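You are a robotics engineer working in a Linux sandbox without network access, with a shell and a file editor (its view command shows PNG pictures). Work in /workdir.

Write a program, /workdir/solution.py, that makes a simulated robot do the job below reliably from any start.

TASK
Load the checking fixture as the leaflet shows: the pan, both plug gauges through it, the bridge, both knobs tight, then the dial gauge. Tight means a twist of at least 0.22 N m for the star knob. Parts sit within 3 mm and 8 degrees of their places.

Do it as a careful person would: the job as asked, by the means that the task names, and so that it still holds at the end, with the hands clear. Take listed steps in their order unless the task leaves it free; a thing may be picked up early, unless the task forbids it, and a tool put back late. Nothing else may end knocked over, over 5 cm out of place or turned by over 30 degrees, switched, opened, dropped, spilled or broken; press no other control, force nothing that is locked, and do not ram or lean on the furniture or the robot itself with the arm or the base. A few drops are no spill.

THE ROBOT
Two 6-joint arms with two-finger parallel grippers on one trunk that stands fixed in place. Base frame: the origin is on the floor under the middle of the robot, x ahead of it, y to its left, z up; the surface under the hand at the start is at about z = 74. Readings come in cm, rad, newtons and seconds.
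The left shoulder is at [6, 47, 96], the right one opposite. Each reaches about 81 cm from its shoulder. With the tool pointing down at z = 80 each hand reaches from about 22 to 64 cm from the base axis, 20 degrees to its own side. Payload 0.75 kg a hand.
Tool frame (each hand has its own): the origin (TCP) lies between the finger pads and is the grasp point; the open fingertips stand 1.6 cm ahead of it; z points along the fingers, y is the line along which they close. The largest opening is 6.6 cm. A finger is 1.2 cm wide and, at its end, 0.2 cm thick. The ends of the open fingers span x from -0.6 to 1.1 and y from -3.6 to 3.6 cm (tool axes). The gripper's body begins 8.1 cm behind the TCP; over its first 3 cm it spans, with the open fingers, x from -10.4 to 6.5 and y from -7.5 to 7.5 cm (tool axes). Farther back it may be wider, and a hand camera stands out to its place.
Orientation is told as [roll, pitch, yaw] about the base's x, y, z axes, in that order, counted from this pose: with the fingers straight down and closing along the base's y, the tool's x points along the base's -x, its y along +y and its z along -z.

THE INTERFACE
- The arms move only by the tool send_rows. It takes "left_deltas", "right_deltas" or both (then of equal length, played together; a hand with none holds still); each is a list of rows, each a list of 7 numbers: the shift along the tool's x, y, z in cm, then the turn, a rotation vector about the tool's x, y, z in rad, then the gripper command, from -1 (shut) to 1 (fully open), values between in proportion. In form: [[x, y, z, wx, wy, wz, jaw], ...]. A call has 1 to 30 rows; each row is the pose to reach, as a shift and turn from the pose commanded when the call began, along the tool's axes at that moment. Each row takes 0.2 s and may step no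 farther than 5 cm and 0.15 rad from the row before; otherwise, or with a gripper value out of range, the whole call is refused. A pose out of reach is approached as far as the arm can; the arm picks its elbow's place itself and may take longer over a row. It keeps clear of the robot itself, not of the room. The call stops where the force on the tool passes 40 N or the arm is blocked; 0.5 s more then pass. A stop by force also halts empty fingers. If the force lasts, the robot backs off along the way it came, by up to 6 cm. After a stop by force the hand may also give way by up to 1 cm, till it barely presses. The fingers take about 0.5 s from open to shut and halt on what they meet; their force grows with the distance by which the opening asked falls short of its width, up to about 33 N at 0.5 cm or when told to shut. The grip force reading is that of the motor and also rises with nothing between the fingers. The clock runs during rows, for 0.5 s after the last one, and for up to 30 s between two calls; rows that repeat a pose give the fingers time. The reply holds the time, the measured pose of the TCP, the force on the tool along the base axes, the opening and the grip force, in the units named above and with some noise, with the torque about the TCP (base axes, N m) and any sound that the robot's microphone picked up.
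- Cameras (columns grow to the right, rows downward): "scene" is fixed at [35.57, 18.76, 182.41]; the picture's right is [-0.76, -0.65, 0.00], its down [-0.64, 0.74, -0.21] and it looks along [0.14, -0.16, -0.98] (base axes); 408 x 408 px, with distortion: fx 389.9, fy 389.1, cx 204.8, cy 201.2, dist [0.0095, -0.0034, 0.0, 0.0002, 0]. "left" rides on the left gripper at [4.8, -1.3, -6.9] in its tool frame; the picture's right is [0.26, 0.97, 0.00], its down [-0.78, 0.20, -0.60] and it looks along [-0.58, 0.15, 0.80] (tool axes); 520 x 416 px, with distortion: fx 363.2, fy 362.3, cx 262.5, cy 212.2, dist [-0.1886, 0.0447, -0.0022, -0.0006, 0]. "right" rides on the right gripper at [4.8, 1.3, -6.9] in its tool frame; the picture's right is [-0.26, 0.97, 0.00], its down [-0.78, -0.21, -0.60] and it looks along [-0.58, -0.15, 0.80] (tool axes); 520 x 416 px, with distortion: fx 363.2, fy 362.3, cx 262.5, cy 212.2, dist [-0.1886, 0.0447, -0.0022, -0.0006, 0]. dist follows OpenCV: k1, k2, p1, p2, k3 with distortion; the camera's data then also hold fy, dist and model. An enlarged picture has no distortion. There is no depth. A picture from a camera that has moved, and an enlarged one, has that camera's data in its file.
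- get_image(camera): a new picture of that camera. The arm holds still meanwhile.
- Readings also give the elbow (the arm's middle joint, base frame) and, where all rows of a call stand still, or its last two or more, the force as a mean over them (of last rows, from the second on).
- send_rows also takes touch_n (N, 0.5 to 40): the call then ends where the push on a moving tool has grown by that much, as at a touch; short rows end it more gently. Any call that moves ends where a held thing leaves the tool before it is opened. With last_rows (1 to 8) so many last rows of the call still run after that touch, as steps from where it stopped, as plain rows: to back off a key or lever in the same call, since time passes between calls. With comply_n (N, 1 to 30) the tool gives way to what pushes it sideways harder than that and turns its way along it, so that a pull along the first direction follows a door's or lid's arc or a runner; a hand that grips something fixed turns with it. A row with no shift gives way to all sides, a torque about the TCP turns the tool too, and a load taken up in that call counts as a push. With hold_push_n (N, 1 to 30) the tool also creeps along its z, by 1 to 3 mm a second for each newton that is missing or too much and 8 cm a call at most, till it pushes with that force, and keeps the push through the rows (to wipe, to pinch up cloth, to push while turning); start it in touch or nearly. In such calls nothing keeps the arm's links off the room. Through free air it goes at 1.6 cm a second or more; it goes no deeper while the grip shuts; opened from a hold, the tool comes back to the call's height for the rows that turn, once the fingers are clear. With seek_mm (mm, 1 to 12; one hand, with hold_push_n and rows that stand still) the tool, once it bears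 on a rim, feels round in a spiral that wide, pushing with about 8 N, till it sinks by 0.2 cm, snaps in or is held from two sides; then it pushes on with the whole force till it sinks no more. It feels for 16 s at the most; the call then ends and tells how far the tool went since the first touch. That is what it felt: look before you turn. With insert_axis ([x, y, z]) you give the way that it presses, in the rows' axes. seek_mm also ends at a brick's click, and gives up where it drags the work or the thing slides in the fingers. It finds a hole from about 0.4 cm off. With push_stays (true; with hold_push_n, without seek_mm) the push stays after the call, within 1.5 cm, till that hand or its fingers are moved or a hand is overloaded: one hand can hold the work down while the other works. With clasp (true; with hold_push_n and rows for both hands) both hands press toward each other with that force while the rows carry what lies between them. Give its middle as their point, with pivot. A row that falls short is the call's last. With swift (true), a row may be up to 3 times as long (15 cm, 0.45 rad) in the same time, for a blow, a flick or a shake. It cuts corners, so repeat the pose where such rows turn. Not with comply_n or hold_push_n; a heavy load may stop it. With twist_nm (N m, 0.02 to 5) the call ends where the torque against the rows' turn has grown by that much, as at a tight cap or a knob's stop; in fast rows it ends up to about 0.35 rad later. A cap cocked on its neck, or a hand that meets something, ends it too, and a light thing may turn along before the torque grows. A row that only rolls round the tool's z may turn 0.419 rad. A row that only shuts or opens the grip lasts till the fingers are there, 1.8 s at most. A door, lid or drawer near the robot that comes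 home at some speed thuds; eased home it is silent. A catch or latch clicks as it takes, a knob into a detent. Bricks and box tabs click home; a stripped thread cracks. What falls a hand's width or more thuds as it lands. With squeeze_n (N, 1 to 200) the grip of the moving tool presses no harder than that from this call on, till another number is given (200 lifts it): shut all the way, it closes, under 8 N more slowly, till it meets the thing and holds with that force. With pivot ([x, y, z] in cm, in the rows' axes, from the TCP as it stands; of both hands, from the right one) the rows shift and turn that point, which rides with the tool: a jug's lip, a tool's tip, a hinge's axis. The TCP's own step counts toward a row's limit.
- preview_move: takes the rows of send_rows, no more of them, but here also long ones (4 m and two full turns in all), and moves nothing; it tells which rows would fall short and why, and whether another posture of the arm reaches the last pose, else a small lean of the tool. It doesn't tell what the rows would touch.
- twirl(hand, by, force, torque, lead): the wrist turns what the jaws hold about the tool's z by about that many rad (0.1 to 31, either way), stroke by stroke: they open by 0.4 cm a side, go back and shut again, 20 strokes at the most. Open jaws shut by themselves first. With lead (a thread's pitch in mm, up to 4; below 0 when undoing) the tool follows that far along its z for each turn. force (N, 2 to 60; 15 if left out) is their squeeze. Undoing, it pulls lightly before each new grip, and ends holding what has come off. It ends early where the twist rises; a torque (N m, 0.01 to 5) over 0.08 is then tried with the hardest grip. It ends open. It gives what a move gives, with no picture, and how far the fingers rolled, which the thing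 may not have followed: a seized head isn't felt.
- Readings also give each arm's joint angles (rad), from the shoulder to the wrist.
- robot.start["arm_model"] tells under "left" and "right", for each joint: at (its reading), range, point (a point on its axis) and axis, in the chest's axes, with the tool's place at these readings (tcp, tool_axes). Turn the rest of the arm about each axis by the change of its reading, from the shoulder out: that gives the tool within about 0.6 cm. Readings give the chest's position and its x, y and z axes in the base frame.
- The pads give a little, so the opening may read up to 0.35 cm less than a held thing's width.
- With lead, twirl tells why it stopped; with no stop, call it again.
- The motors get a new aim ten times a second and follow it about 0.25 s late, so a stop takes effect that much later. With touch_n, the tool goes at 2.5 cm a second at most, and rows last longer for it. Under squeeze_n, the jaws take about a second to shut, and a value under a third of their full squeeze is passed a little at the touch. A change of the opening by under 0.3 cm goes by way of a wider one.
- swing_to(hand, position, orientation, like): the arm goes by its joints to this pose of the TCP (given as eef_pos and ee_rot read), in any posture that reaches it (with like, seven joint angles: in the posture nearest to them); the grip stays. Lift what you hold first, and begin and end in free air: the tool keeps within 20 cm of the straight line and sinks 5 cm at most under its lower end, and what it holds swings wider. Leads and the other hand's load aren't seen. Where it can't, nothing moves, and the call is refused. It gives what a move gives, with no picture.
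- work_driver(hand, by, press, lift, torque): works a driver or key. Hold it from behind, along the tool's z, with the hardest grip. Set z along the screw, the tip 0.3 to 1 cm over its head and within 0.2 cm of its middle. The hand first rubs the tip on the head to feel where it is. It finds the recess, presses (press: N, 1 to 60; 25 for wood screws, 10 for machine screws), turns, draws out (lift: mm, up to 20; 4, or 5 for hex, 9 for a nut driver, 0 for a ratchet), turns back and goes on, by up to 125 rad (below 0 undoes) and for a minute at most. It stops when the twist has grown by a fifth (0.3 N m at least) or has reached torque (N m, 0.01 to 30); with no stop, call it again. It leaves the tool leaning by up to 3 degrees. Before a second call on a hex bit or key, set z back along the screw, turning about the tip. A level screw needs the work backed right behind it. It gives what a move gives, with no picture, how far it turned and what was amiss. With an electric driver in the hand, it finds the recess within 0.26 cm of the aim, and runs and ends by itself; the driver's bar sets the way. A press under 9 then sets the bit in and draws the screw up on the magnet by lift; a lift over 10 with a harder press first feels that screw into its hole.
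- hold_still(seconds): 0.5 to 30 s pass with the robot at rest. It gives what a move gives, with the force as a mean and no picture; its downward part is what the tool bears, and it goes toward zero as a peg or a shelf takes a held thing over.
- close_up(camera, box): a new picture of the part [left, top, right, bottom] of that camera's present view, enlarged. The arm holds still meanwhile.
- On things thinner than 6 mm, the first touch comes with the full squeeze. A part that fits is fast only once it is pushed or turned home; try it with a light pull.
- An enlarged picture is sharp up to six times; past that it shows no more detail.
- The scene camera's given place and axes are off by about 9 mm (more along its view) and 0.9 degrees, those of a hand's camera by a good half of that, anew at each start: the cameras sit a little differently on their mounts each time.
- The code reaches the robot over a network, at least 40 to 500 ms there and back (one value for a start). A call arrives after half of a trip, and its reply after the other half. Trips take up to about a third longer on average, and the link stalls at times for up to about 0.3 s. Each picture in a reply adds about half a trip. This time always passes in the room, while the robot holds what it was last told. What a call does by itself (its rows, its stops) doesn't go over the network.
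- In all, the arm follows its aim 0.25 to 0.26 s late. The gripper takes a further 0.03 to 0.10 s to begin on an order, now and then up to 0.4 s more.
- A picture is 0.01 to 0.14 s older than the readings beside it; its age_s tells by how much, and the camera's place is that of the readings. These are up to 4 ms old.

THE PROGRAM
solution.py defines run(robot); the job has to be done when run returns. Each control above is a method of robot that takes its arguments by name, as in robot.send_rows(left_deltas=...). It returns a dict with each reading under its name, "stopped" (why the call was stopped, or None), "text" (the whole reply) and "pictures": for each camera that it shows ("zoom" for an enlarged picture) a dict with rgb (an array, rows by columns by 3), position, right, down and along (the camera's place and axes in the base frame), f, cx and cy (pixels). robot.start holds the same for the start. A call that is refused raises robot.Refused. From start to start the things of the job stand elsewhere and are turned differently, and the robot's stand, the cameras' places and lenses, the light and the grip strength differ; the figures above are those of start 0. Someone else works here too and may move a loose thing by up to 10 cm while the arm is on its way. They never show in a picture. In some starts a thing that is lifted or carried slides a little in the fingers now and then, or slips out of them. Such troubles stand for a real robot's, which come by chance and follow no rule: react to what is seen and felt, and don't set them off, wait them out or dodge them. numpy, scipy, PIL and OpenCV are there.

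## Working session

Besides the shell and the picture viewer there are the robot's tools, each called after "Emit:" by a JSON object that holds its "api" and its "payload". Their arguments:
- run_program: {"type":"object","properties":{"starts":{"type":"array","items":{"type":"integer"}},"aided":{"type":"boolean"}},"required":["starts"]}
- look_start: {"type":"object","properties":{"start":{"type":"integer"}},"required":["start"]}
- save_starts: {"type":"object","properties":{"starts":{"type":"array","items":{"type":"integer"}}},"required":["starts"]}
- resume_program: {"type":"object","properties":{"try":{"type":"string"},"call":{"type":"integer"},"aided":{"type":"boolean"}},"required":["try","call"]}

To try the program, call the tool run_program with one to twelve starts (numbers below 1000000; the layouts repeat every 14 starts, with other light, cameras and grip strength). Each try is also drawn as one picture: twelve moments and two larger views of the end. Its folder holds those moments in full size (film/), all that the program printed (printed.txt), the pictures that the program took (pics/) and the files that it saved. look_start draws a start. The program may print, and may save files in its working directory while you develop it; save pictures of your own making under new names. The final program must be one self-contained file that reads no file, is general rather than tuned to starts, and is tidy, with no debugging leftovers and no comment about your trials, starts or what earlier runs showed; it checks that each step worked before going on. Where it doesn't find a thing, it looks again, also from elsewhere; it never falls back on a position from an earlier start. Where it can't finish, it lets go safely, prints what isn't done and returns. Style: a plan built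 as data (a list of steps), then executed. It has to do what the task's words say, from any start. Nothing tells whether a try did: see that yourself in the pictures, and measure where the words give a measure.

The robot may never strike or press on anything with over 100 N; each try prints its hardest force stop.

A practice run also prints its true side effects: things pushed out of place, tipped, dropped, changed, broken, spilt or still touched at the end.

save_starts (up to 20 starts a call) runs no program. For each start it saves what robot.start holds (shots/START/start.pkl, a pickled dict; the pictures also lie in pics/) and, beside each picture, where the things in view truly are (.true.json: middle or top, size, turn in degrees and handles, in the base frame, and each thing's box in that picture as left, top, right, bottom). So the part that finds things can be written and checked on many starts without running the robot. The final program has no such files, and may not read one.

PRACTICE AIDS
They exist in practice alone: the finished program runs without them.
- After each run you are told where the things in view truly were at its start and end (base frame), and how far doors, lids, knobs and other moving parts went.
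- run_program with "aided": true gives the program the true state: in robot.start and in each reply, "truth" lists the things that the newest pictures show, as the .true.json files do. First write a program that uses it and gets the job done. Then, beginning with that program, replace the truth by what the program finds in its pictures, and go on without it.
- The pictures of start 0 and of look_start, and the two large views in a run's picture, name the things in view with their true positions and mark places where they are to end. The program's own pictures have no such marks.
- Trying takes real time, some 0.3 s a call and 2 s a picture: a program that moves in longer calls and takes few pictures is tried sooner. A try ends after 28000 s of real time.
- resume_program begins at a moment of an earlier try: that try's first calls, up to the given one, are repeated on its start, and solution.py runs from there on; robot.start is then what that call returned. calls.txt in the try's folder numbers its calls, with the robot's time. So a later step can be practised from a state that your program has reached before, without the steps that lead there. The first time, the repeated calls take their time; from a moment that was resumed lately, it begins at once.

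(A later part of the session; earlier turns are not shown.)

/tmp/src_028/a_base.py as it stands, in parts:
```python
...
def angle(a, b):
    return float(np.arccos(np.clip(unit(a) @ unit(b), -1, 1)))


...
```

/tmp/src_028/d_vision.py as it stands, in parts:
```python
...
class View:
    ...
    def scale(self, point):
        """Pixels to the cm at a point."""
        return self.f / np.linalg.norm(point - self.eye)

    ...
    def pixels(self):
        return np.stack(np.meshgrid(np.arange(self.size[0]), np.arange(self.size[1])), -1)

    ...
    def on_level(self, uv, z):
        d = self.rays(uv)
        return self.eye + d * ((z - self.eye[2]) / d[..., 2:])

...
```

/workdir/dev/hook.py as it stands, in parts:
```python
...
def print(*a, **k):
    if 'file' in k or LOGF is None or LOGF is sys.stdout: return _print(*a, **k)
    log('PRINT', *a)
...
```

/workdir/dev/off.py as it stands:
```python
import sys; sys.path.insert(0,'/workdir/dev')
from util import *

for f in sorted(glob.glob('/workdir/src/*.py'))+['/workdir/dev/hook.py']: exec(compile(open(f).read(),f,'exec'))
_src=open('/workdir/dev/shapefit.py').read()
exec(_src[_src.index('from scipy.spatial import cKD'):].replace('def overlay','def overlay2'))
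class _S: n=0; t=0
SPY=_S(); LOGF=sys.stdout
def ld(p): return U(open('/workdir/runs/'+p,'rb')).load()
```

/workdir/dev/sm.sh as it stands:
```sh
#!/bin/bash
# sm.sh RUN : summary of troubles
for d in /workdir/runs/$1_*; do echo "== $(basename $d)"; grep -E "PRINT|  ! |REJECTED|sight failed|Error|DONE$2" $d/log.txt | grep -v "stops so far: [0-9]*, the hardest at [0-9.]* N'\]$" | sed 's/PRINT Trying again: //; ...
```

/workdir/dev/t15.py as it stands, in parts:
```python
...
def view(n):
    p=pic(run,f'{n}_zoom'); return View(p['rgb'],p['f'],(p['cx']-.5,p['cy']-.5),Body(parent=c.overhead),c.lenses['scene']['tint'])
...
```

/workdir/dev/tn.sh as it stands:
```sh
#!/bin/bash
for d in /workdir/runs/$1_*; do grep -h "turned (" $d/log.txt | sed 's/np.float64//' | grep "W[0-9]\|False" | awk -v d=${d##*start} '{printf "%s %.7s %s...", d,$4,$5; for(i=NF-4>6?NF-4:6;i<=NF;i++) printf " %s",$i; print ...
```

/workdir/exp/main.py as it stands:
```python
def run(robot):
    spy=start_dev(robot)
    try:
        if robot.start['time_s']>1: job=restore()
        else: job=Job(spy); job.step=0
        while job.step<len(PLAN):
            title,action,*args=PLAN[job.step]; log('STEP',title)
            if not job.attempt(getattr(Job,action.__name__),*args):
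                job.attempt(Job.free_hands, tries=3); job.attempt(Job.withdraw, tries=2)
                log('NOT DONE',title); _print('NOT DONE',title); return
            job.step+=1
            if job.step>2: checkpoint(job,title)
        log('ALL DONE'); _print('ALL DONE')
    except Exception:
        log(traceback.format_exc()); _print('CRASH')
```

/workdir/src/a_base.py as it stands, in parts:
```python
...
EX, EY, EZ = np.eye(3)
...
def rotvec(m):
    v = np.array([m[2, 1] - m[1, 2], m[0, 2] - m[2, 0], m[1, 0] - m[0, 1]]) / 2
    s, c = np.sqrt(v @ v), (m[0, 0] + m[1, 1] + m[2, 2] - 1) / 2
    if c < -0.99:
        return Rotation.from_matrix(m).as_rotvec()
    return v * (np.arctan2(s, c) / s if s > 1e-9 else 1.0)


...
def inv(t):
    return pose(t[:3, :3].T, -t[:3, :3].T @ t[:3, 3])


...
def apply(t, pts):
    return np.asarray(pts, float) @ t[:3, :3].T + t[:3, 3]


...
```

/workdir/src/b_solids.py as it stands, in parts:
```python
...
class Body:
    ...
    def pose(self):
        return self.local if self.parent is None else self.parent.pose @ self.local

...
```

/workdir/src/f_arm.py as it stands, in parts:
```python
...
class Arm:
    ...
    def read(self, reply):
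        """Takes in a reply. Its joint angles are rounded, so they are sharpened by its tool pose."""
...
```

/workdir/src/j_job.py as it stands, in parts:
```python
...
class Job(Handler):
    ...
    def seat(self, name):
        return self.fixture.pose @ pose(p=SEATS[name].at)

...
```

Emit:
{"api": "run_program", "payload": {"starts": [279,280,281,282,293,294], "aided": true}}

```text
start 279: the program ran to its end; ended at 1538 s after 987 calls; force stops 0; side effects: none; picture: runs/038_start279/film.png
truly, at the start (base frame, cm): cover pan middle [43.8, 27.4, 75.4], turned 112.0 degrees; round plug gauge middle [47.2, 8.8, 76.2], turned 146.0 degrees; square plug gauge middle [41.5, -5.4, 76.2], turned 8.0 degrees; clamp bridge middle [64.3, 39.9, 74.6], turned 59.0 degrees; dial gauge middle [58.4, -35.0, 76.1], turned -117.0 degrees; star knob middle [59.7, -24.0, 76.6], turned -73.0 degrees; star knob middle [68.7, -32.8, 75.0], turned -87.0 degrees
truly, at the end (base frame, cm): cover pan middle [57.0, 4.0, 78.6], turned -90.0 degrees; round plug gauge middle [54.2, 8.5, 78.4], turned 166.0 degrees; clamp bridge middle [57.1, 3.9, 80.6], turned -90.0 degrees; dial gauge middle [57.1, 4.0, 80.4], turned 155.0 degrees; star knob middle [57.0, 14.6, 82.2], turned 18.0 degrees; leaflet middle [78.9, -3.2, 87.3], turned -98.0 degrees
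ALL DONE

start 280: the program ran to its end; ended at 2012 s after 1086 calls; force stops 0; side effects: none; picture: runs/038_start280/film.png
truly, at the start (base frame, cm): cover pan middle [38.1, 19.7, 75.4], turned 51.0 degrees; round plug gauge middle [38.4, -17.1, 76.2], turned -150.0 degrees; square plug gauge middle [71.6, -21.3, 76.2], turned -119.0 degrees; clamp bridge middle [62.3, 34.4, 74.6], turned 80.0 degrees; dial gauge middle [59.0, -28.4, 77.7], turned 121.0 degrees; star knob middle [48.2, -31.8, 75.0], turned -22.0 degrees; star knob middle [48.8, -17.2, 75.0], turned -9.0 degrees
truly, at the end (base frame, cm): cover pan middle [57.0, 4.0, 78.6], turned -90.0 degrees; round plug gauge middle [54.2, 8.5, 78.4], turned -76.0 degrees; square plug gauge middle [59.8, -0.5, 78.4], turned -90.0 degrees; clamp bridge middle [57.0, 4.0, 80.6], turned 90.0 degrees; dial gauge middle [57.0, 4.0, 80.4], turned -107.0 degrees; star knob middle [57.0, -6.6, 82.2], turned -78.0 degrees; star knob middle [57.0, 14.6, 82.2], turned 116.0 degrees; leaflet middle [88.9, 7.0, 87.3], turned -89.0 degrees
ALL DONE

start 281: the program ran to its end; ended at 1535 s after 894 calls; force stops 0; side effects: none; picture: runs/038_start281/film.png
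truly, at the start (base frame, cm): cover pan middle [45.4, 20.8, 75.4], turned -18.0 degrees; round plug gauge middle [40.7, 4.6, 76.2], turned -67.0 degrees; square plug gauge middle [55.7, -16.0, 76.2], turned 92.0 degrees; clamp bridge middle [55.2, 34.4, 74.6], turned -162.0 degrees; dial gauge middle [43.9, -18.1, 75.3], turned -105.0 degrees; star knob middle [43.1, -29.1, 75.0], turned 146.0 degrees; star knob middle [52.6, -27.3, 76.6], turned -158.0 degrees
truly, at the end (base frame, cm): cover pan middle [52.0, -0.9, 78.6], turned -90.0 degrees; round plug gauge middle [49.2, 3.5, 78.4], turned -134.0 degrees; square plug gauge middle [54.8, -5.5, 78.4], turned 0.0 degrees; clamp bridge middle [52.1, -1.0, 80.6], turned 90.0 degrees; dial gauge middle [52.1, -1.0, 80.4], turned 167.0 degrees; star knob middle [52.0, 9.6, 82.2], turned 34.0 degrees; star knob middle [52.0, -11.6, 82.2], turned 176.0 degrees; leaflet middle [82.3, -2.8, 87.3], turned -90.0 degrees
ALL DONE

start 282: the program ran to its end; ended at 1815 s after 968 calls; force stops 0; side effects: none; picture: runs/038_start282/film.png
truly, at the start (base frame, cm): cover pan middle [36.1, 15.0, 75.4], turned 77.0 degrees; round plug gauge middle [43.2, -28.3, 76.2], turned -104.0 degrees; square plug gauge middle [38.9, -34.8, 76.2], turned -29.0 degrees; clamp bridge middle [61.0, 29.8, 74.6], turned 7.0 degrees; dial gauge middle [56.0, -24.8, 76.1], turned -41.0 degrees; star knob middle [51.2, -33.7, 76.6], turned 4.0 degrees; star knob middle [61.4, -41.7, 75.6], turned 94.0 degrees
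truly, at the end (base frame, cm): cover pan middle [52.0, -6.0, 78.6], turned -90.0 degrees; round plug gauge middle [49.2, -1.5, 78.4], turned 166.0 degrees; square plug gauge middle [54.8, -10.5, 78.4], turned 180.0 degrees; clamp bridge middle [52.1, -6.0, 80.6], turned -90.0 degrees; dial gauge middle [52.1, -5.9, 80.4], turned 132.0 degrees; star knob middle [52.0, 4.6, 82.2], turned 120.0 degrees; star knob middle [52.0, -16.6, 82.2], turned 157.0 degrees; leaflet middle [81.7, -12.3, 87.3], turned -91.0 degrees
ALL DONE

start 293: the program ran to its end; ended at 1596 s after 978 calls; force stops 0; side effects: none; picture: runs/038_start293/film.png
truly, at the start (base frame, cm): cover pan middle [43.8, 27.4, 75.4], turned 112.0 degrees; round plug gauge middle [47.2, 8.8, 76.2], turned 146.0 degrees; square plug gauge middle [41.5, -5.4, 76.2], turned 8.0 degrees; clamp bridge middle [64.3, 39.9, 74.6], turned 59.0 degrees; dial gauge middle [58.4, -35.0, 76.1], turned -117.0 degrees; star knob middle [59.7, -24.0, 76.6], turned -73.0 degrees; star knob middle [68.7, -32.8, 75.0], turned -87.0 degrees
truly, at the end (base frame, cm): cover pan middle [57.0, 4.0, 78.6], turned -90.0 degrees; round plug gauge middle [54.2, 8.5, 78.4], turned 178.0 degrees; square plug gauge middle [59.8, -0.5, 78.4], turned 0.0 degrees; clamp bridge middle [57.0, 4.0, 80.6], turned -90.0 degrees; dial gauge middle [57.1, 4.0, 80.4], turned 163.0 degrees; star knob middle [57.0, 14.6, 82.2], turned 64.0 degrees; star knob middle [57.0, -6.6, 82.2], turned 160.0 degrees; leaflet middle [78.9, -3.2, 87.3], turned -98.0 degrees
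ALL DONE

start 294: the program ran to its end; ended at 1728 s after 1036 calls; force stops 0; side effects: none; picture: runs/038_start294/film.png
truly, at the start (base frame, cm): cover pan middle [38.1, 19.7, 75.4], turned 51.0 degrees; round plug gauge middle [38.4, -17.1, 76.2], turned -150.0 degrees; square plug gauge middle [71.6, -21.3, 76.2], turned -119.0 degrees; clamp bridge middle [62.3, 34.4, 74.6], turned 80.0 degrees; dial gauge middle [59.0, -28.4, 77.7], turned 121.0 degrees; star knob middle [48.2, -31.8, 75.0], turned -22.0 degrees; star knob middle [48.8, -17.2, 75.0], turned -9.0 degrees
truly, at the end (base frame, cm): cover pan middle [57.0, 4.0, 78.6], turned -90.0 degrees; round plug gauge middle [54.2, 8.5, 78.4], turned -84.0 degrees; square plug gauge middle [59.8, -0.5, 78.4], turned -91.0 degrees; clamp bridge middle [57.0, 3.9, 80.6], turned 90.0 degrees; dial gauge middle [57.0, 3.9, 80.4], turned -94.0 degrees; star knob middle [57.0, 14.6, 82.2], turned 122.0 degrees; star knob middle [57.0, -6.6, 82.2], turned -50.0 degrees; leaflet middle [88.9, 7.0, 87.3], turned -89.0 degrees
ALL DONE
```

```bash
cd /workdir; dev/sm.sh 038; dev/tn.sh 038; grep PROBE runs/038*/log.txt | cut -c10-; ls runs/038*/dbg/*leaf*
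```

```text
== 038_start279
[916 1442s] ALL DONE
== 038_start280
[354 654s] the star knob has moved
[1015 1894s] ALL DONE
== 038_start281
[822 1423s] ALL DONE
== 038_start282
[898 1698s] ALL DONE
== 038_start293
[248 414s] the bridge has moved
[275 471s] the bridge was hemmed in
[909 1502s] ALL DONE
== 038_start294
[33 48s] sight failed left
[970 1627s] ALL DONE
279 ((-0.14 True)... 127:38 7:-9T W79:46(w2.87) W109:42 W109:43
279 ((-0.03 True)... 66:-34T W12:42 W15:49 W15:43
280 ((-0.16 True)... 132:17 126:-17T W98:49 W98:42 W96:48
280 ((-0.02 True)... 48:-16T W15:41 W19:43 W1:44
281 ((4.254 True)... 299:3 299:8 56:-9T W71:11 93:6
281 ((-0.07 True)... 128:9 56:-17T W5:44 W2:41 W1:50
281 ((-0.03 True)... 69:-29T W5:41 W19:43 W5:43
282 ((-0.08 True)... 128:7 123:-15T W9:44 W8:40 W11:43
282 ((-0.12 True)... 146:1(w2.41) 21:-28T W88:46 W87:50 W87:44
293 ((-0.13 True)... 128:36 85:-8T W107:60 W109:66 W96:59(w2.88)
293 ((-0.01 True)... 26:-13T W8:45 W2:43 W1:45
294 ((-0.16 True)... 132:22 105:-12T W97:57 W98:56(w2.88) W98:56
294 ((-0.02 True)... 16:-20T W12:40 W19:44 W22:44
start279/log.txt:[951 1498s] PROBE right knob 0.47 0/2/163 2/18/163 5/25/163 9/8/163 13/11/163 17/8/163 21/6/163 26/17/163 29/34/163 34/35/163 40/33/163 46/26/163
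start279/log.txt:[984 1533s] PROBE left knob 0.0 0/-2/32 -2/27/32 -5/19/32 -9/12/32 -11/25/32 -14/33/32 -17/50/31 -20/48/29 -23/50/26 -27/39/23 -29/45/20 -32/49/18
start280/log.txt:[1048 1959s] PROBE right knob 0.41 0/2/-77 2/23/-77 4/37/-77 7/39/-77 11/34/-77 14/23/-77 19/2/-77 22/14/-77 25/23/-77 29/32/-77 34/44/-78 38/19/-78
start280/log.txt:[1083 2006s] PROBE left knob 0.0 0/4/136 -1/46/135 -5/47/132 -8/43/128 -11/36/125 -14/32/122 -18/33/119 -20/45/118 -24/33/118 -27/34/117 -30/37/117 -33/41/116
start281/log.txt:[859 1490s] PROBE right knob 0.0 0/0/178 1/61/178 4/58/178 7/53/178 11/51/178 12/89/177 17/49/177 20/52/177 23/59/177 27/42/176 28/88/176 31/34/176
start281/log.txt:[891 1530s] PROBE left knob 0.0 0/-4/62 -1/37/62 -4/46/60 -7/48/57 -10/43/55 -14/47/52 -17/46/49 -20/46/46 -23/52/43 -26/53/40 -29/55/37 -32/57/34
start282/log.txt:[932 1764s] PROBE right knob 0.0 0/3/157 2/11/157 5/24/157 8/39/157 10/56/157 13/63/157 17/59/157 20/49/157 24/31/157 26/65/157 30/42/157 33/42/157
start282/log.txt:[965 1809s] PROBE left knob 0.34 0/3/123 -1/25/123 -4/40/122 -7/37/122 -10/32/122 -14/5/121 -18/10/121 -21/17/121 -24/30/121 -27/34/121 -31/34/121 -35/42/120
start293/log.txt:[943 1558s] PROBE right knob 0.47 0/-2/161 1/30/161 4/44/161 8/40/161 11/36/161 16/18/161 20/17/161 24/17/161 29/23/161 33/36/161 38/44/160 43/51/160
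start293/log.txt:[975 1591s] PROBE left knob 0.0 0/-4/87 -1/38/87 -5/33/86 -8/33/85 -11/48/84 -14/46/82 -17/44/79 -20/49/76 -23/45/73 -26/53/71 -29/49/67 -32/53/65
start294/log.txt:[1002 1686s] PROBE right knob 0.41 0/0/-49 2/24/-49 4/29/-49 7/36/-50 10/43/-50 15/25/-50 18/21/-50 22/15/-50 26/23/-50 30/26/-50 34/41/-50 38/47/-50
start294/log.txt:[1033 1722s] PROBE left knob 0.0 0/-4/144 -1/41/143 -4/47/140 -8/48/137 -11/47/134 -14/50/132 -17/53/129 -20/47/126 -23/48/124 -26/45/123 -30/43/122 -33/35/122
runs/038_start279/dbg/0920_leaf.jpg
runs/038_start280/dbg/1019_leaf.jpg
runs/038_start281/dbg/0826_leaf.jpg
runs/038_start282/dbg/0902_leaf.jpg
runs/038_start293/dbg/0913_leaf.jpg
runs/038_start294/dbg/0974_leaf.jpg
```

View /workdir/runs/038_start281/dbg/0826_leaf.jpg

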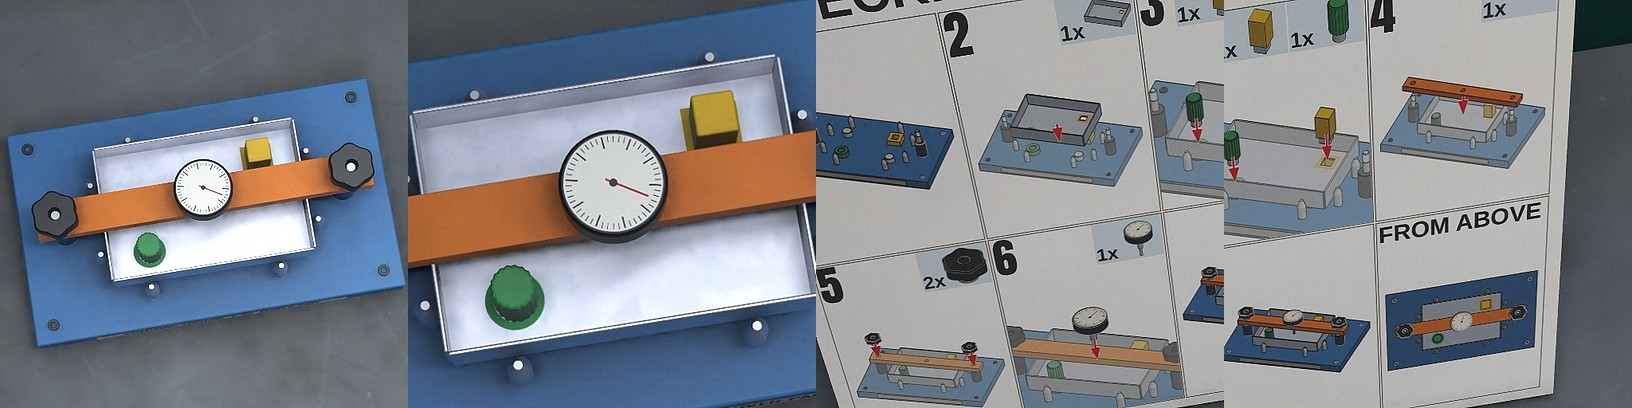

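```bash
cd /workdir && export OMP_NUM_THREADS=1 && cp -r src src_before_dial && ls runs/037_start260 && cat > /tmp/t.py <<'E'
exec(open('/workdir/dev/off.py').read())
yaws={235:-43,236:114,237:155,238:-101,239:133,240:138,241:160,242:155,243:-100,244:-106,245:-144,246:94,247:121,248:166,249:-38,250:113,251:153,252:-93,253:134,254:135,255:164,256:74,257:-86,258:-133,259:-148,260:94,261:137,262:163,263:-42,264:120,265:153,266:-96,267:169,268:138,269:156,271:-91}
def needle(view,face):
    spots=apply(inv(face),view.on_level(view.pixels(),face[2,3]))@[1,1j,0]
    on=np.abs(spots)<1.6
    if on.sum()<100: return np.nan,0,0,0
    spots,red=spots[on],view.chroma[on].sum(1)
    red=red-np.median(red); peak=np.quantile(red,.995); noise=np.median(np.abs(red))
    spots=spots[red>np.quantile(red,0.98)]
    way=np.sqrt(np.mean((spots-spots.mean())**2))
    along=spots.mean()/way*abs(way)
    return np.degrees(np.angle(way*np.sign(along.real))), abs(way)**2/np.var(spots), along, peak/noise
for s,y in yaws.items():
    f=sorted(glob.glob(f'/workdir/runs/03[567]_start{s}/dbg/*_locate.pkl'))[-1]
    c,looks,a=ld(f[14:]); looks=looks[-len(a[2]):]
    face=c.seat('dial')@pose(p=6*EZ)
    o=[]
    for v in looks:
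        an,el,al,sn=needle(v,face); o.append(f'{(an+np.degrees(rotvec(face[:3,:3])[2])-y+180)%360-180:6.1f} e{el:.2f} {abs(np.real(al)):.2f} {np.imag(al):5.2f} sn{sn:3.0f} s{v.scale(face[:3,3]):.0f}')
    print(s,' | '.join(o))
E
python3 /tmp/t.py
```

```text
calls.txt
calls_dev.txt
dbg
film
film.png
log.txt
pics
printed.txt
solution.py
235   70.2 e0.99 0.67  0.01 sn265 s27 |   39.5 e0.43 0.50  0.59 sn 15 s23 |   55.0 e0.73 0.78 -0.19 sn 15 s24
236   71.6 e0.99 0.62 -0.13 sn410 s30 |  122.3 e0.54 0.33 -0.06 sn 34 s23 |   45.4 e0.53 0.40 -0.35 sn 20 s27
237   72.3 e0.99 0.74 -0.01 sn 64 s30 |  173.4 e0.26 0.10  0.30 sn  7 s20 |   94.6 e0.63 0.59  0.44 sn 18 s28
238   71.2 e0.99 0.77  0.02 sn 53 s31 |   71.4 e0.99 0.81  0.00 sn 36 s22 |   89.3 e0.56 0.57 -0.28 sn 38 s27
239   71.4 e0.99 0.77 -0.07 sn 28 s27 |   11.4 e0.82 0.43 -0.72 sn  3 s27 |   73.5 e0.94 0.73  0.09 sn 10 s25
240   70.3 e0.99 0.58 -0.08 sn 59 s30 | -114.3 e0.53 0.10 -0.15 sn  4 s21 |   70.7 e0.99 0.80  0.20 sn 83 s26
241   71.5 e0.99 0.79 -0.03 sn 44 s28 |  -36.7 e0.41 0.51 -0.28 sn  3 s23 |   71.6 e0.99 0.67  0.13 sn 19 s29
242   72.7 e0.99 0.58 -0.08 sn 53 s30 |  -11.1 e0.84 0.62 -0.29 sn  4 s22 |   72.9 e0.98 0.40 -0.12 sn109 s29
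243   70.6 e0.99 0.65  0.01 sn 31 s29 |   70.4 e0.99 0.80  0.05 sn139 s21 |  -90.9 e0.60 1.25  0.14 sn 11 s29
244   71.2 e0.99 0.79 -0.01 sn 19 s27 |   70.7 e0.99 0.82  0.06 sn 47 s25 |  -61.4 e0.76 0.11 -0.52 sn 21 s26
245   72.2 e0.99 0.64 -0.01 sn 67 s31 |   77.5 e0.86 0.64 -0.02 sn 40 s21 |   85.2 e0.90 0.45 -0.08 sn 62 s26
246   71.3 e0.99 0.68  0.10 sn 82 s28 |   74.5 e0.92 0.84 -0.00 sn 33 s22 |   90.9 e0.39 0.61  0.23 sn 21 s27
247   70.9 e0.99 0.67  0.02 sn 56 s31 |   25.1 e0.53 0.91  0.27 sn  6 s23 |   70.7 e0.99 0.90  0.02 sn 34 s27
248   70.2 e0.99 0.68  0.07 sn 64 s31 |   70.5 e0.99 0.74 -0.06 sn 42 s18 |   73.7 e0.19 0.63  0.02 sn 20 s26
249   72.3 e0.99 0.68  0.10 sn219 s28 | -129.6 e0.93 0.18  0.46 sn  8 s24 |   71.7 e0.94 0.80  0.81 sn 12 s25
250   71.1 e0.99 0.68 -0.05 sn 30 s26 | -162.5 e1.00 0.19 -0.87 sn  1 s21 | -177.9 e0.74 0.39 -0.66 sn 34 s26
251   71.4 e0.96 0.22  0.03 sn 81 s31 |   70.9 e0.99 0.72 -0.03 sn 43 s21 |   70.8 e0.99 0.62  0.05 sn 67 s28
252   70.6 e0.99 0.79  0.01 sn 59 s31 |   70.6 e0.98 0.90  0.01 sn 34 s21 |   80.4 e0.76 0.76 -0.18 sn 28 s29
253   71.6 e0.99 0.61 -0.01 sn138 s25 |   71.3 e0.99 0.61 -0.10 sn 43 s26 |   71.7 e0.99 0.47  0.08 sn 29 s28
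254   71.3 e0.99 0.57  0.02 sn 34 s26 |  174.1 e0.19 0.45 -0.72 sn  4 s21 |   71.3 e0.99 0.53  0.18 sn110 s29
255   71.7 e0.99 0.60 -0.00 sn 58 s26 | -145.7 e0.50 0.01  0.13 sn  4 s20 |   71.2 e0.80 0.92 -0.02 sn 17 s29
256   71.0 e0.99 0.62 -0.00 sn 83 s30 |   71.0 e0.99 0.66  0.01 sn 44 s23 | -168.8 e0.45 0.12  1.23 sn 77 s28
257   70.9 e0.99 0.66  0.05 sn 52 s30 |   70.7 e0.99 0.79  0.05 sn 61 s23 |  -81.3 e0.47 0.79  0.41 sn 21 s28
258   72.1 e0.99 0.73  0.04 sn102 s28 |   71.9 e0.99 0.72  0.04 sn 53 s24 |   71.5 e0.99 0.54 -0.14 sn 57 s27
259   72.0 e0.99 0.76 -0.02 sn 47 s31 |   71.8 e0.99 0.79  0.05 sn 41 s22 |   72.2 e0.99 0.64 -0.04 sn 43 s28
260   71.5 e0.99 0.63  0.03 sn 35 s26 |   74.8 e0.99 0.71 -0.04 sn 24 s22 |   71.8 e0.99 0.66 -0.02 sn 41 s29
261   71.3 e0.99 0.67 -0.05 sn 37 s31 |   71.1 e0.98 0.68 -0.12 sn 40 s19 |   73.1 e0.92 0.75  0.14 sn 62 s27
262   72.2 e0.99 0.67 -0.03 sn 51 s30 |   73.1 e0.99 0.70 -0.08 sn 46 s18 |   64.9 e0.87 0.82  0.51 sn 24 s27
263   72.0 e0.99 0.69  0.08 sn 56 s27 |   -7.5 e0.60 0.17  0.37 sn  5 s20 |   70.7 e0.97 1.00 -0.16 sn  9 s24
264   71.0 e0.99 0.61 -0.12 sn 78 s30 |   34.9 e0.30 0.91 -0.01 sn  3 s21 |  148.8 e0.46 0.38  0.60 sn 14 s27
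265   71.5 e0.99 0.74 -0.03 sn120 s29 |   71.8 e0.99 0.64 -0.11 sn 37 s21 |   82.4 e0.67 0.82 -0.40 sn 16 s27
266   71.6 e0.99 0.74 -0.03 sn 63 s31 |   71.4 e0.99 0.77  0.03 sn 63 s20 |   72.1 e0.99 0.42  0.26 sn 36 s29
267   72.2 e0.99 0.67 -0.05 sn192 s30 |  107.7 e0.66 0.45 -0.32 sn 62 s25 |   71.6 e0.98 0.66 -0.07 sn 39 s29
268   72.0 e0.99 0.69  0.01 sn127 s26 |  -11.0 e0.53 0.05 -0.53 sn  5 s22 |   96.7 e0.78 0.71  0.19 sn 28 s29
269   70.9 e0.99 0.72 -0.04 sn 36 s27 |  -48.1 e0.66 0.24 -0.81 sn  6 s21 |   68.3 e0.97 0.61 -0.21 sn 55 s28
271   71.5 e0.99 0.60  0.05 sn176 s30 |   71.4 e0.99 0.75  0.07 sn 67 s22 |  -59.2 e0.58 0.55  1.15 sn 19 s29
```

```bash
cd /workdir && ls && cat b.sh && wc -l src/*.py && diff -r src src_before_dial && echo same
```

```text
__pycache__
b.sh
dev
exp
pics
runs
shots
solution.py
src
src_before_dial
start0
#!/bin/bash
# dev build: b.sh [main]
cd /workdir; cat src/*.py dev/hook.py ${1:-exp/main.py} > solution.py; python3 -m py_compile solution.py && OMP_NUM_THREADS=1 python3 -c "import solution"
   138 src/a_base.py
   178 src/b_solids.py
   171 src/c_things.py
   206 src/d_vision.py
   170 src/e_find.py
   285 src/f_arm.py
   270 src/g_cell.py
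   204 src/h_plan.py
   354 src/i_work.py
   307 src/j_job.py
  2283 total
same
```

```bash
cd /workdir && cat src/j_job.py
```

```text
# ---------------------------------------------------------------- the job
class Seat:
    """Where in the fixture a kind of part goes."""

    def __init__(self, kind, at):
        self.kind, self.at = kind, np.array(at)


THREAD = 0.7                        # a knob slips onto its stud until this much of the way is left to screw
LEAD = 0.125 / (2 * np.pi)          # and then sinks this much for each rad
TWIST = 0.28                        # N m that a knob has to hold against, with a margin over what is asked
AMPLE = 0.4                         # N m beyond which it isn't twisted
KNOB_FOOT = BUSH_TOP + 2.8 + BRIDGE_TOP
SEATS = {"pan": Seat(PAN, (0, 0, BUSH_TOP)),
         "round plug": Seat(ROUND_PLUG, (*ROUND_AT, BUSH_TOP + PAN_FLOOR - 1.2)),
         "square plug": Seat(SQUARE_PLUG, (*SQUARE_AT, BUSH_TOP + PAN_FLOOR - 1.2)),
         "bridge": Seat(BRIDGE, (0, 0, BUSH_TOP + 2.8)),
         "left knob": Seat(KNOB, (0, STUD_Y, KNOB_FOOT + THREAD)),
         "right knob": Seat(KNOB, (0, -STUD_Y, KNOB_FOOT + THREAD)),
         "dial": Seat(DIAL, (0, 0, KNOB_FOOT - 3.78))}
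TIPS = np.array([0.0, 0.0, 1.0])    # where a knob's grip sits between the fingers while they turn it


class Job(Handler):
    def __init__(self, robot):
        super().__init__(robot)
        self.seated = {}

    def seat(self, name):
        return self.fixture.pose @ pose(p=SEATS[name].at)

    def loose(self, kinds=LOOSE):
        return [t for t in self.besides(*self.seated.values()) if t.kind in kinds]

    def cost(self, part, name, aside=False):
        route = Route(self, part, self.seat(name), aside)
        route.first()
        return route.total

    def first_seat(self, part):
        return next(name for name, seat in SEATS.items() if seat.kind is part.kind and name not in self.seated)

    def sits(self, part, name):
        """Whether a part, as last seen, is in a seat."""
        seat = self.seat(name)
        return (np.linalg.norm(part.middle - apply(seat, part.shape.centre)) < 0.3
                and min(gap(part.pose, seat @ turn)[1] for turn in HANDLING[part.kind].alike) < 0.13)

    def move(self, part, name, aside=False):
        """Takes a part one grip farther on its way. Tells whether that put it into its seat."""
        seat, arm = self.seat(name), next((arm for arm in self.arms if arm.held is part), None)
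        if arm is None:
            route = Route(self, part, seat, aside)
            choice = route.first()
            arm = self.arms[choice[1]] if choice else self.nearest_arm(part.middle)
            self.inspect(arm, part, arm.joints(route.tool(choice)) if choice else None)
            if self.sits(part, name):
                return True
            route = Route(self, part, seat, aside)
            choice = route.first()
            if choice is None:
                self.make_room(part)
                raise Trouble(f"the {part.kind.name} was hemmed in")
            arm = self.arms[choice[1]]
            self.pick(route, choice)
        return self.put(arm, seat, aside) and self.sits(part, name)

    def make_room(self, part):
        """Takes the nearest loose thing away from a part that can't be gripped, or else slides the part clear."""
        near = {t: room_between([part], [t], 4.0) for t in self.loose() if t is not part}
        for other in sorted(near, key=near.get):
            if near[other] < 4.0 and np.isfinite(self.cost(other, self.first_seat(other), aside=True)):
                self.move(other, self.first_seat(other), aside=True)
                return
        if not (HANDLING[part.kind].drags and self.drag(part) or self.shove(part)):
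            self.forget(part, "can't be taken where it lies")

    def free_hands(self, keep=None):
        """Sets down what the hands hold, except for one kind of part."""
        for arm in self.arms:
            if arm.held and arm.held.kind is not keep:
                self.move(arm.held, self.first_seat(arm.held), aside=True)

    def fetch_early(self):
        """Brings into the open each part that the loaded fixture would put out of easy reach."""
        self.free_hands()
        if self.missing():
            self.survey()
        lying, later = {part: part.local for part in self.loose()}, {}
        for name, seat in SEATS.items():
            costs = {part: self.cost(part, name) for part in self.loose([seat.kind]) if part not in later}
            part = min(costs, key=costs.get)
            later[part], part.local = (name, costs[part]), self.seat(name)
        for part, local in lying.items():
            part.local = local
        for part, (name, cost) in later.items():
            if cost > 2.5 and self.cost(part, name, aside=True) <= cost - 1.0:
                self.move(part, name, aside=True)

    def seek(self, name):
        """Searches the bench for a part. One that isn't there may have fallen into its seat: it is looked for there."""
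        try:
            self.survey([SEATS[name].kind])
        except Trouble as trouble:
            print("Looking in the fixture:", trouble)
            self.things.append(Thing(SEATS[name].kind, self.seat(name)))

    def install(self, name):
        """Takes a part to its seat, in as many grips as that takes, and sees that it sits there."""
        kind = SEATS[name].kind
        self.free_hands(keep=kind)
        for _ in range(6):
            if not self.loose([kind]):
                self.seek(name)
            parts = [arm.held for arm in self.arms if arm.held] or self.loose([kind])
            part = parts[0] if len(parts) == 1 else min(parts, key=lambda p: self.cost(p, name))
            if self.move(part, name):
                self.seated[name] = part
                return
        raise Trouble(f"the {kind.name} gets no nearer to its seat")

    # the knobs
    def stroke(self, centre):
        """The longest turn that a hand can give a knob: the arm, its tool's poses, and the turn's axis in the tool."""
        options, around = [], spins(72, -4 * np.pi)
        for arm in self.arms:
            inward = np.cross(unit((centre - arm.shoulder) * [1, 1, 0]), EZ)
            for tip, lean in [(t, 0) for t in range(9)] + [(6, l * i) for l in range(12, 49, 4) for i in SIDES]:
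                grip = grip_at(0 * EZ, EY, lean)[:3, :3]
                tools = pose(rot(inward * np.radians(tip)), centre) @ around @ pose(grip, -grip @ TIPS)
                strain, q = arm.strain(tools), arm.joints(tools)
                smooth = np.abs(np.diff(q, axis=0)).max(1) < 0.5
                runs, count = ndimage.label(np.isfinite(strain[1:] + strain[:-1]) & smooth)
                if count:
                    run = np.nonzero(runs == np.bincount(runs)[1:].argmax() + 1)[0][1:]
                    merit = np.log(len(run) + 0.01) - tip / 30 - abs(lean) / 45 - 0.8 * strain[run].max(initial=0)
                    options.append((merit, arm, tools[run], grip.T @ -EZ))
        obstacles = [b for b in self.obstacles() if b not in self.seated.values() and b is not self.fixture]
        for _, arm, tools, axis in sorted(options, key=lambda o: -o[0]):
            if len(tools) > 3 and all(self.room(arm, q, obstacles, 1.0) >= 1.0 for q in arm.joints(tools[::2])):
                return arm, tools, axis
        raise Trouble("no hand has room to turn the knob")

    def wring(self, arm, axis, span):
        """Twists a gripped knob bit by bit, till that is ample or the fingers would have slid over a lobe.

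        Returns the most that it held against. A leaning hand also feels its own skew, so it goes on for longer."""
        most = 0.0
        for aim in arm.spin(axis, TIPS, min(span, 1.25), 0.06):
            went = arm.play([aim])
            most = max(most, arm.twist)
            if not went or most > AMPLE + 0.6 * abs(axis[0]) or arm.width < 2.9:
                break
        return most

    def turn_knob(self, arm, tools, axis, left, tight):
        """Turns a knob stroke by stroke till what is left of its way is gone, or, if it is to be tight, till it
        holds against the twist stroke after stroke. Returns how much of the way is left, and whether it got done."""
        span, rolls, stiff, held = (len(tools) - 1) * np.pi / 18, axis[2] > 0.999, False, 0
        gearing = span / np.ptp(arm.joints(tools)[:, 5])
        for _ in range(80):
            arm.settle(shifted(tools[0], EZ * max(left, 0)), TIPS, 0.2)
            arm.set_jaws(0.0)
            if not 2.7 < arm.width < 3.6 or left < -0.4:
                break
            before, gripped, starting = arm.q[5], apply(arm.tool.pose, TIPS), left > THREAD - 0.2
            if starting:        # till the thread has caught, the knob has to be held down on its stud
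                arm.urge(arm.raised(arm.q, -0.3), arm.SHOULDER)
            if stiff or left < -0.15:
                stiff = self.wring(arm, axis, span) > TWIST
                held = held + 1 if stiff else 0
            else:
                pace = 0.08 if tight and left < span * LEAD else 0.35 if rolls else 0.11
                turn = min(span, 28 * pace, np.inf if tight else max(left / LEAD, pace))
                stiff = not arm.play(arm.spin(axis, TIPS, turn, pace), twist_nm=TWIST) and "torque" in arm.stop
            left -= LEAD * gearing * abs(arm.q[5] - before)
            strayed = apply(arm.tool.pose, TIPS) - gripped
            if starting and strayed[2] > 0.3:
                self.press_down(arm, shifted(arm.tool.pose, -strayed), TIPS, THREAD, 0.3)
            arm.rest()
            arm.set_jaws(5.6)
            if not arm.aim_known:
                arm.renew_aim()
            if held == 3 or not tight and left < 0.01:
                return left, True
            if rolls:
                arm.play([arm.aim + np.eye(6)[5] * (arm.joints(tools[0])[5] - arm.q[5])] * 2)
            else:
                path = arm.joints(pose(p=EZ * (max(left, 0) + 0.3)) @ tools)
                arm.glide(path[np.abs(path[:, 5] - arm.q[5]).argmin()::-1], 0.9)
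        arm.set_jaws(5.6)
        return left, False

    def way_left(self, arm, name):
        """How far above the bridge a knob is seen to stand on its stud; None if it isn't made out there."""
        knob, bridge = self.seated[name], self.seated["bridge"]
        bridge.local = self.seat("bridge")
        views, scene, found = self.anchor(self.close_looks(arm, knob), bridge), self.besides(knob), []
        for drop, turn in product(np.linspace(0, THREAD, 3), spins(3, np.pi / 3)):
            twin = Thing(KNOB, shifted(self.seat(name), -EZ * drop) @ turn)
            found.append((refine(twin, views, scene, levels=(2.2, 7), doubt=0.3) if views else 0.0, twin))
        score, twin = best_of(found)
        off = twin.middle - apply(self.seat(name), twin.shape.centre)
        return off[2] + THREAD if score > SEEN and np.hypot(*off[:2]) < 0.4 else None

    def screw(self, name, tight):
        """Runs a knob down its stud as far as the bridge, and perhaps on till it is tight."""
        if name not in self.seated:
            self.install(name)
        knob, down = self.seated[name], shifted(self.seat(name), -EZ * THREAD)
        left = knob.pose[2, 3] - down[2, 3]
        left = THREAD if left > THREAD - 0.2 else max(left, 0.0)
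        arm, tools, axis = self.stroke(down[:3, 3] + EZ * (1.45 + left))
        self.park(self.other(arm))
        arm.opening = 5.6
        self.travel(arm, arm.solve(shifted(tools[0], EZ * 4.0), TIPS, arm.joints(tools[0])))
        arm.glide(arm.column(tools[0], TIPS, [3.0, 2.0, 1.0, 0.3]), 0.15)
        left, done = self.turn_knob(arm, pose(p=-EZ * left) @ tools, axis, left, tight)
        knob.local = shifted(down, EZ * max(left, 0))
        self.rise(arm, 4.0)
        seen = self.way_left(arm, name)
        if seen is None and not done:
            del self.seated[name]
            self.forget(knob, "is off its stud")
        left = left if seen is None else seen
        if left > 0.06:
            knob.local = shifted(down, EZ * left)
            raise Trouble(f"the {name} isn't down on the bridge yet")
        if not done:
            raise Trouble(f"the {name} still turns")

    # the end
    def withdraw(self):
        """Takes the hands away. What one still holds is first lowered till it bears on something."""
        for arm in self.arms:
            if arm.held:
                self.press_down(arm, shifted(arm.tool.pose, EZ * (TABLE - arm.held.lowest)), PAD, 0.0, 1.0)
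                self.release(arm, arm.width + 2.0)
        for arm in self.arms:
            self.park(arm)

    def look_over(self):
        """Takes the hands away, and sees that every part that shows from overhead is still in its seat."""
        self.withdraw()
        view = self.look(None, self.fixture.middle, 30.0)
        for name, part in self.seated.items():
            edges = Edges(view, part, self.things, 3.0)
            if len(edges.uv) > 12:
                edges.search(4)
                if edges.match(3.0)[2].mean() < SEEN - 0.1:
                    raise Trouble(f"the {name} isn't seen in its seat")

    def recover(self):
        """After a trouble: a part that has left the fingers has to be found anew, first in a seat right below."""
        for arm in self.arms:
            if arm.held:
                arm.rest()
            if arm.held and arm.width < EMPTY:
                part, arm.held = arm.held, None
                part.attach(None)
                fall = (self.seat(self.first_seat(part)) - part.pose)[:3, 3]
                part.local = shifted(part.local, fall)
                if np.hypot(*fall[:2]) > 1.0:
                    self.things.remove(part)

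    def attempt(self, action, *args, tries=14):
        """Does a step, taking it up again after each trouble. Tells whether it got done."""
        for _ in range(tries):
            try:
                self.recover()
                action(self, *args)
                return True
            except (Trouble, self.robot.Refused, ValueError) as trouble:
                print("Trying again:", trouble)
        return False


PLAN = [
    ("find the fixture", Job.find_fixture),
    ("calibrate the left arm", Job.calibrate, "left"),
    ("calibrate the right arm", Job.calibrate, "right"),
    ("get all parts within reach", Job.fetch_early),
    ("seat the pan", Job.install, "pan"),
    ("put the round plug gauge through the pan", Job.install, "round plug"),
    ("put the square plug gauge through the pan", Job.install, "square plug"),
    ("lay the bridge over the studs", Job.install, "bridge"),
    ("put the left knob on its stud", Job.install, "left knob"),
    ("run the left knob down", Job.screw, "left knob", False),
    ("put the right knob on its stud", Job.install, "right knob"),
    ("tighten the right knob", Job.screw, "right knob", True),
    ("tighten the left knob", Job.screw, "left knob", True),
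    ("stand the dial gauge in the bridge", Job.install, "dial"),
    ("check the loaded fixture", Job.look_over),
]


def run(robot):
    job = Job(robot)
    for number, (_, action, *args) in enumerate(PLAN):
        if not job.attempt(action, *args):
            job.attempt(Job.free_hands, tries=3)
            job.attempt(Job.withdraw, tries=2)
            print("Not done:", "; ".join(step[0] for step in PLAN[number:]))
            return
    print("The fixture is loaded.")
```

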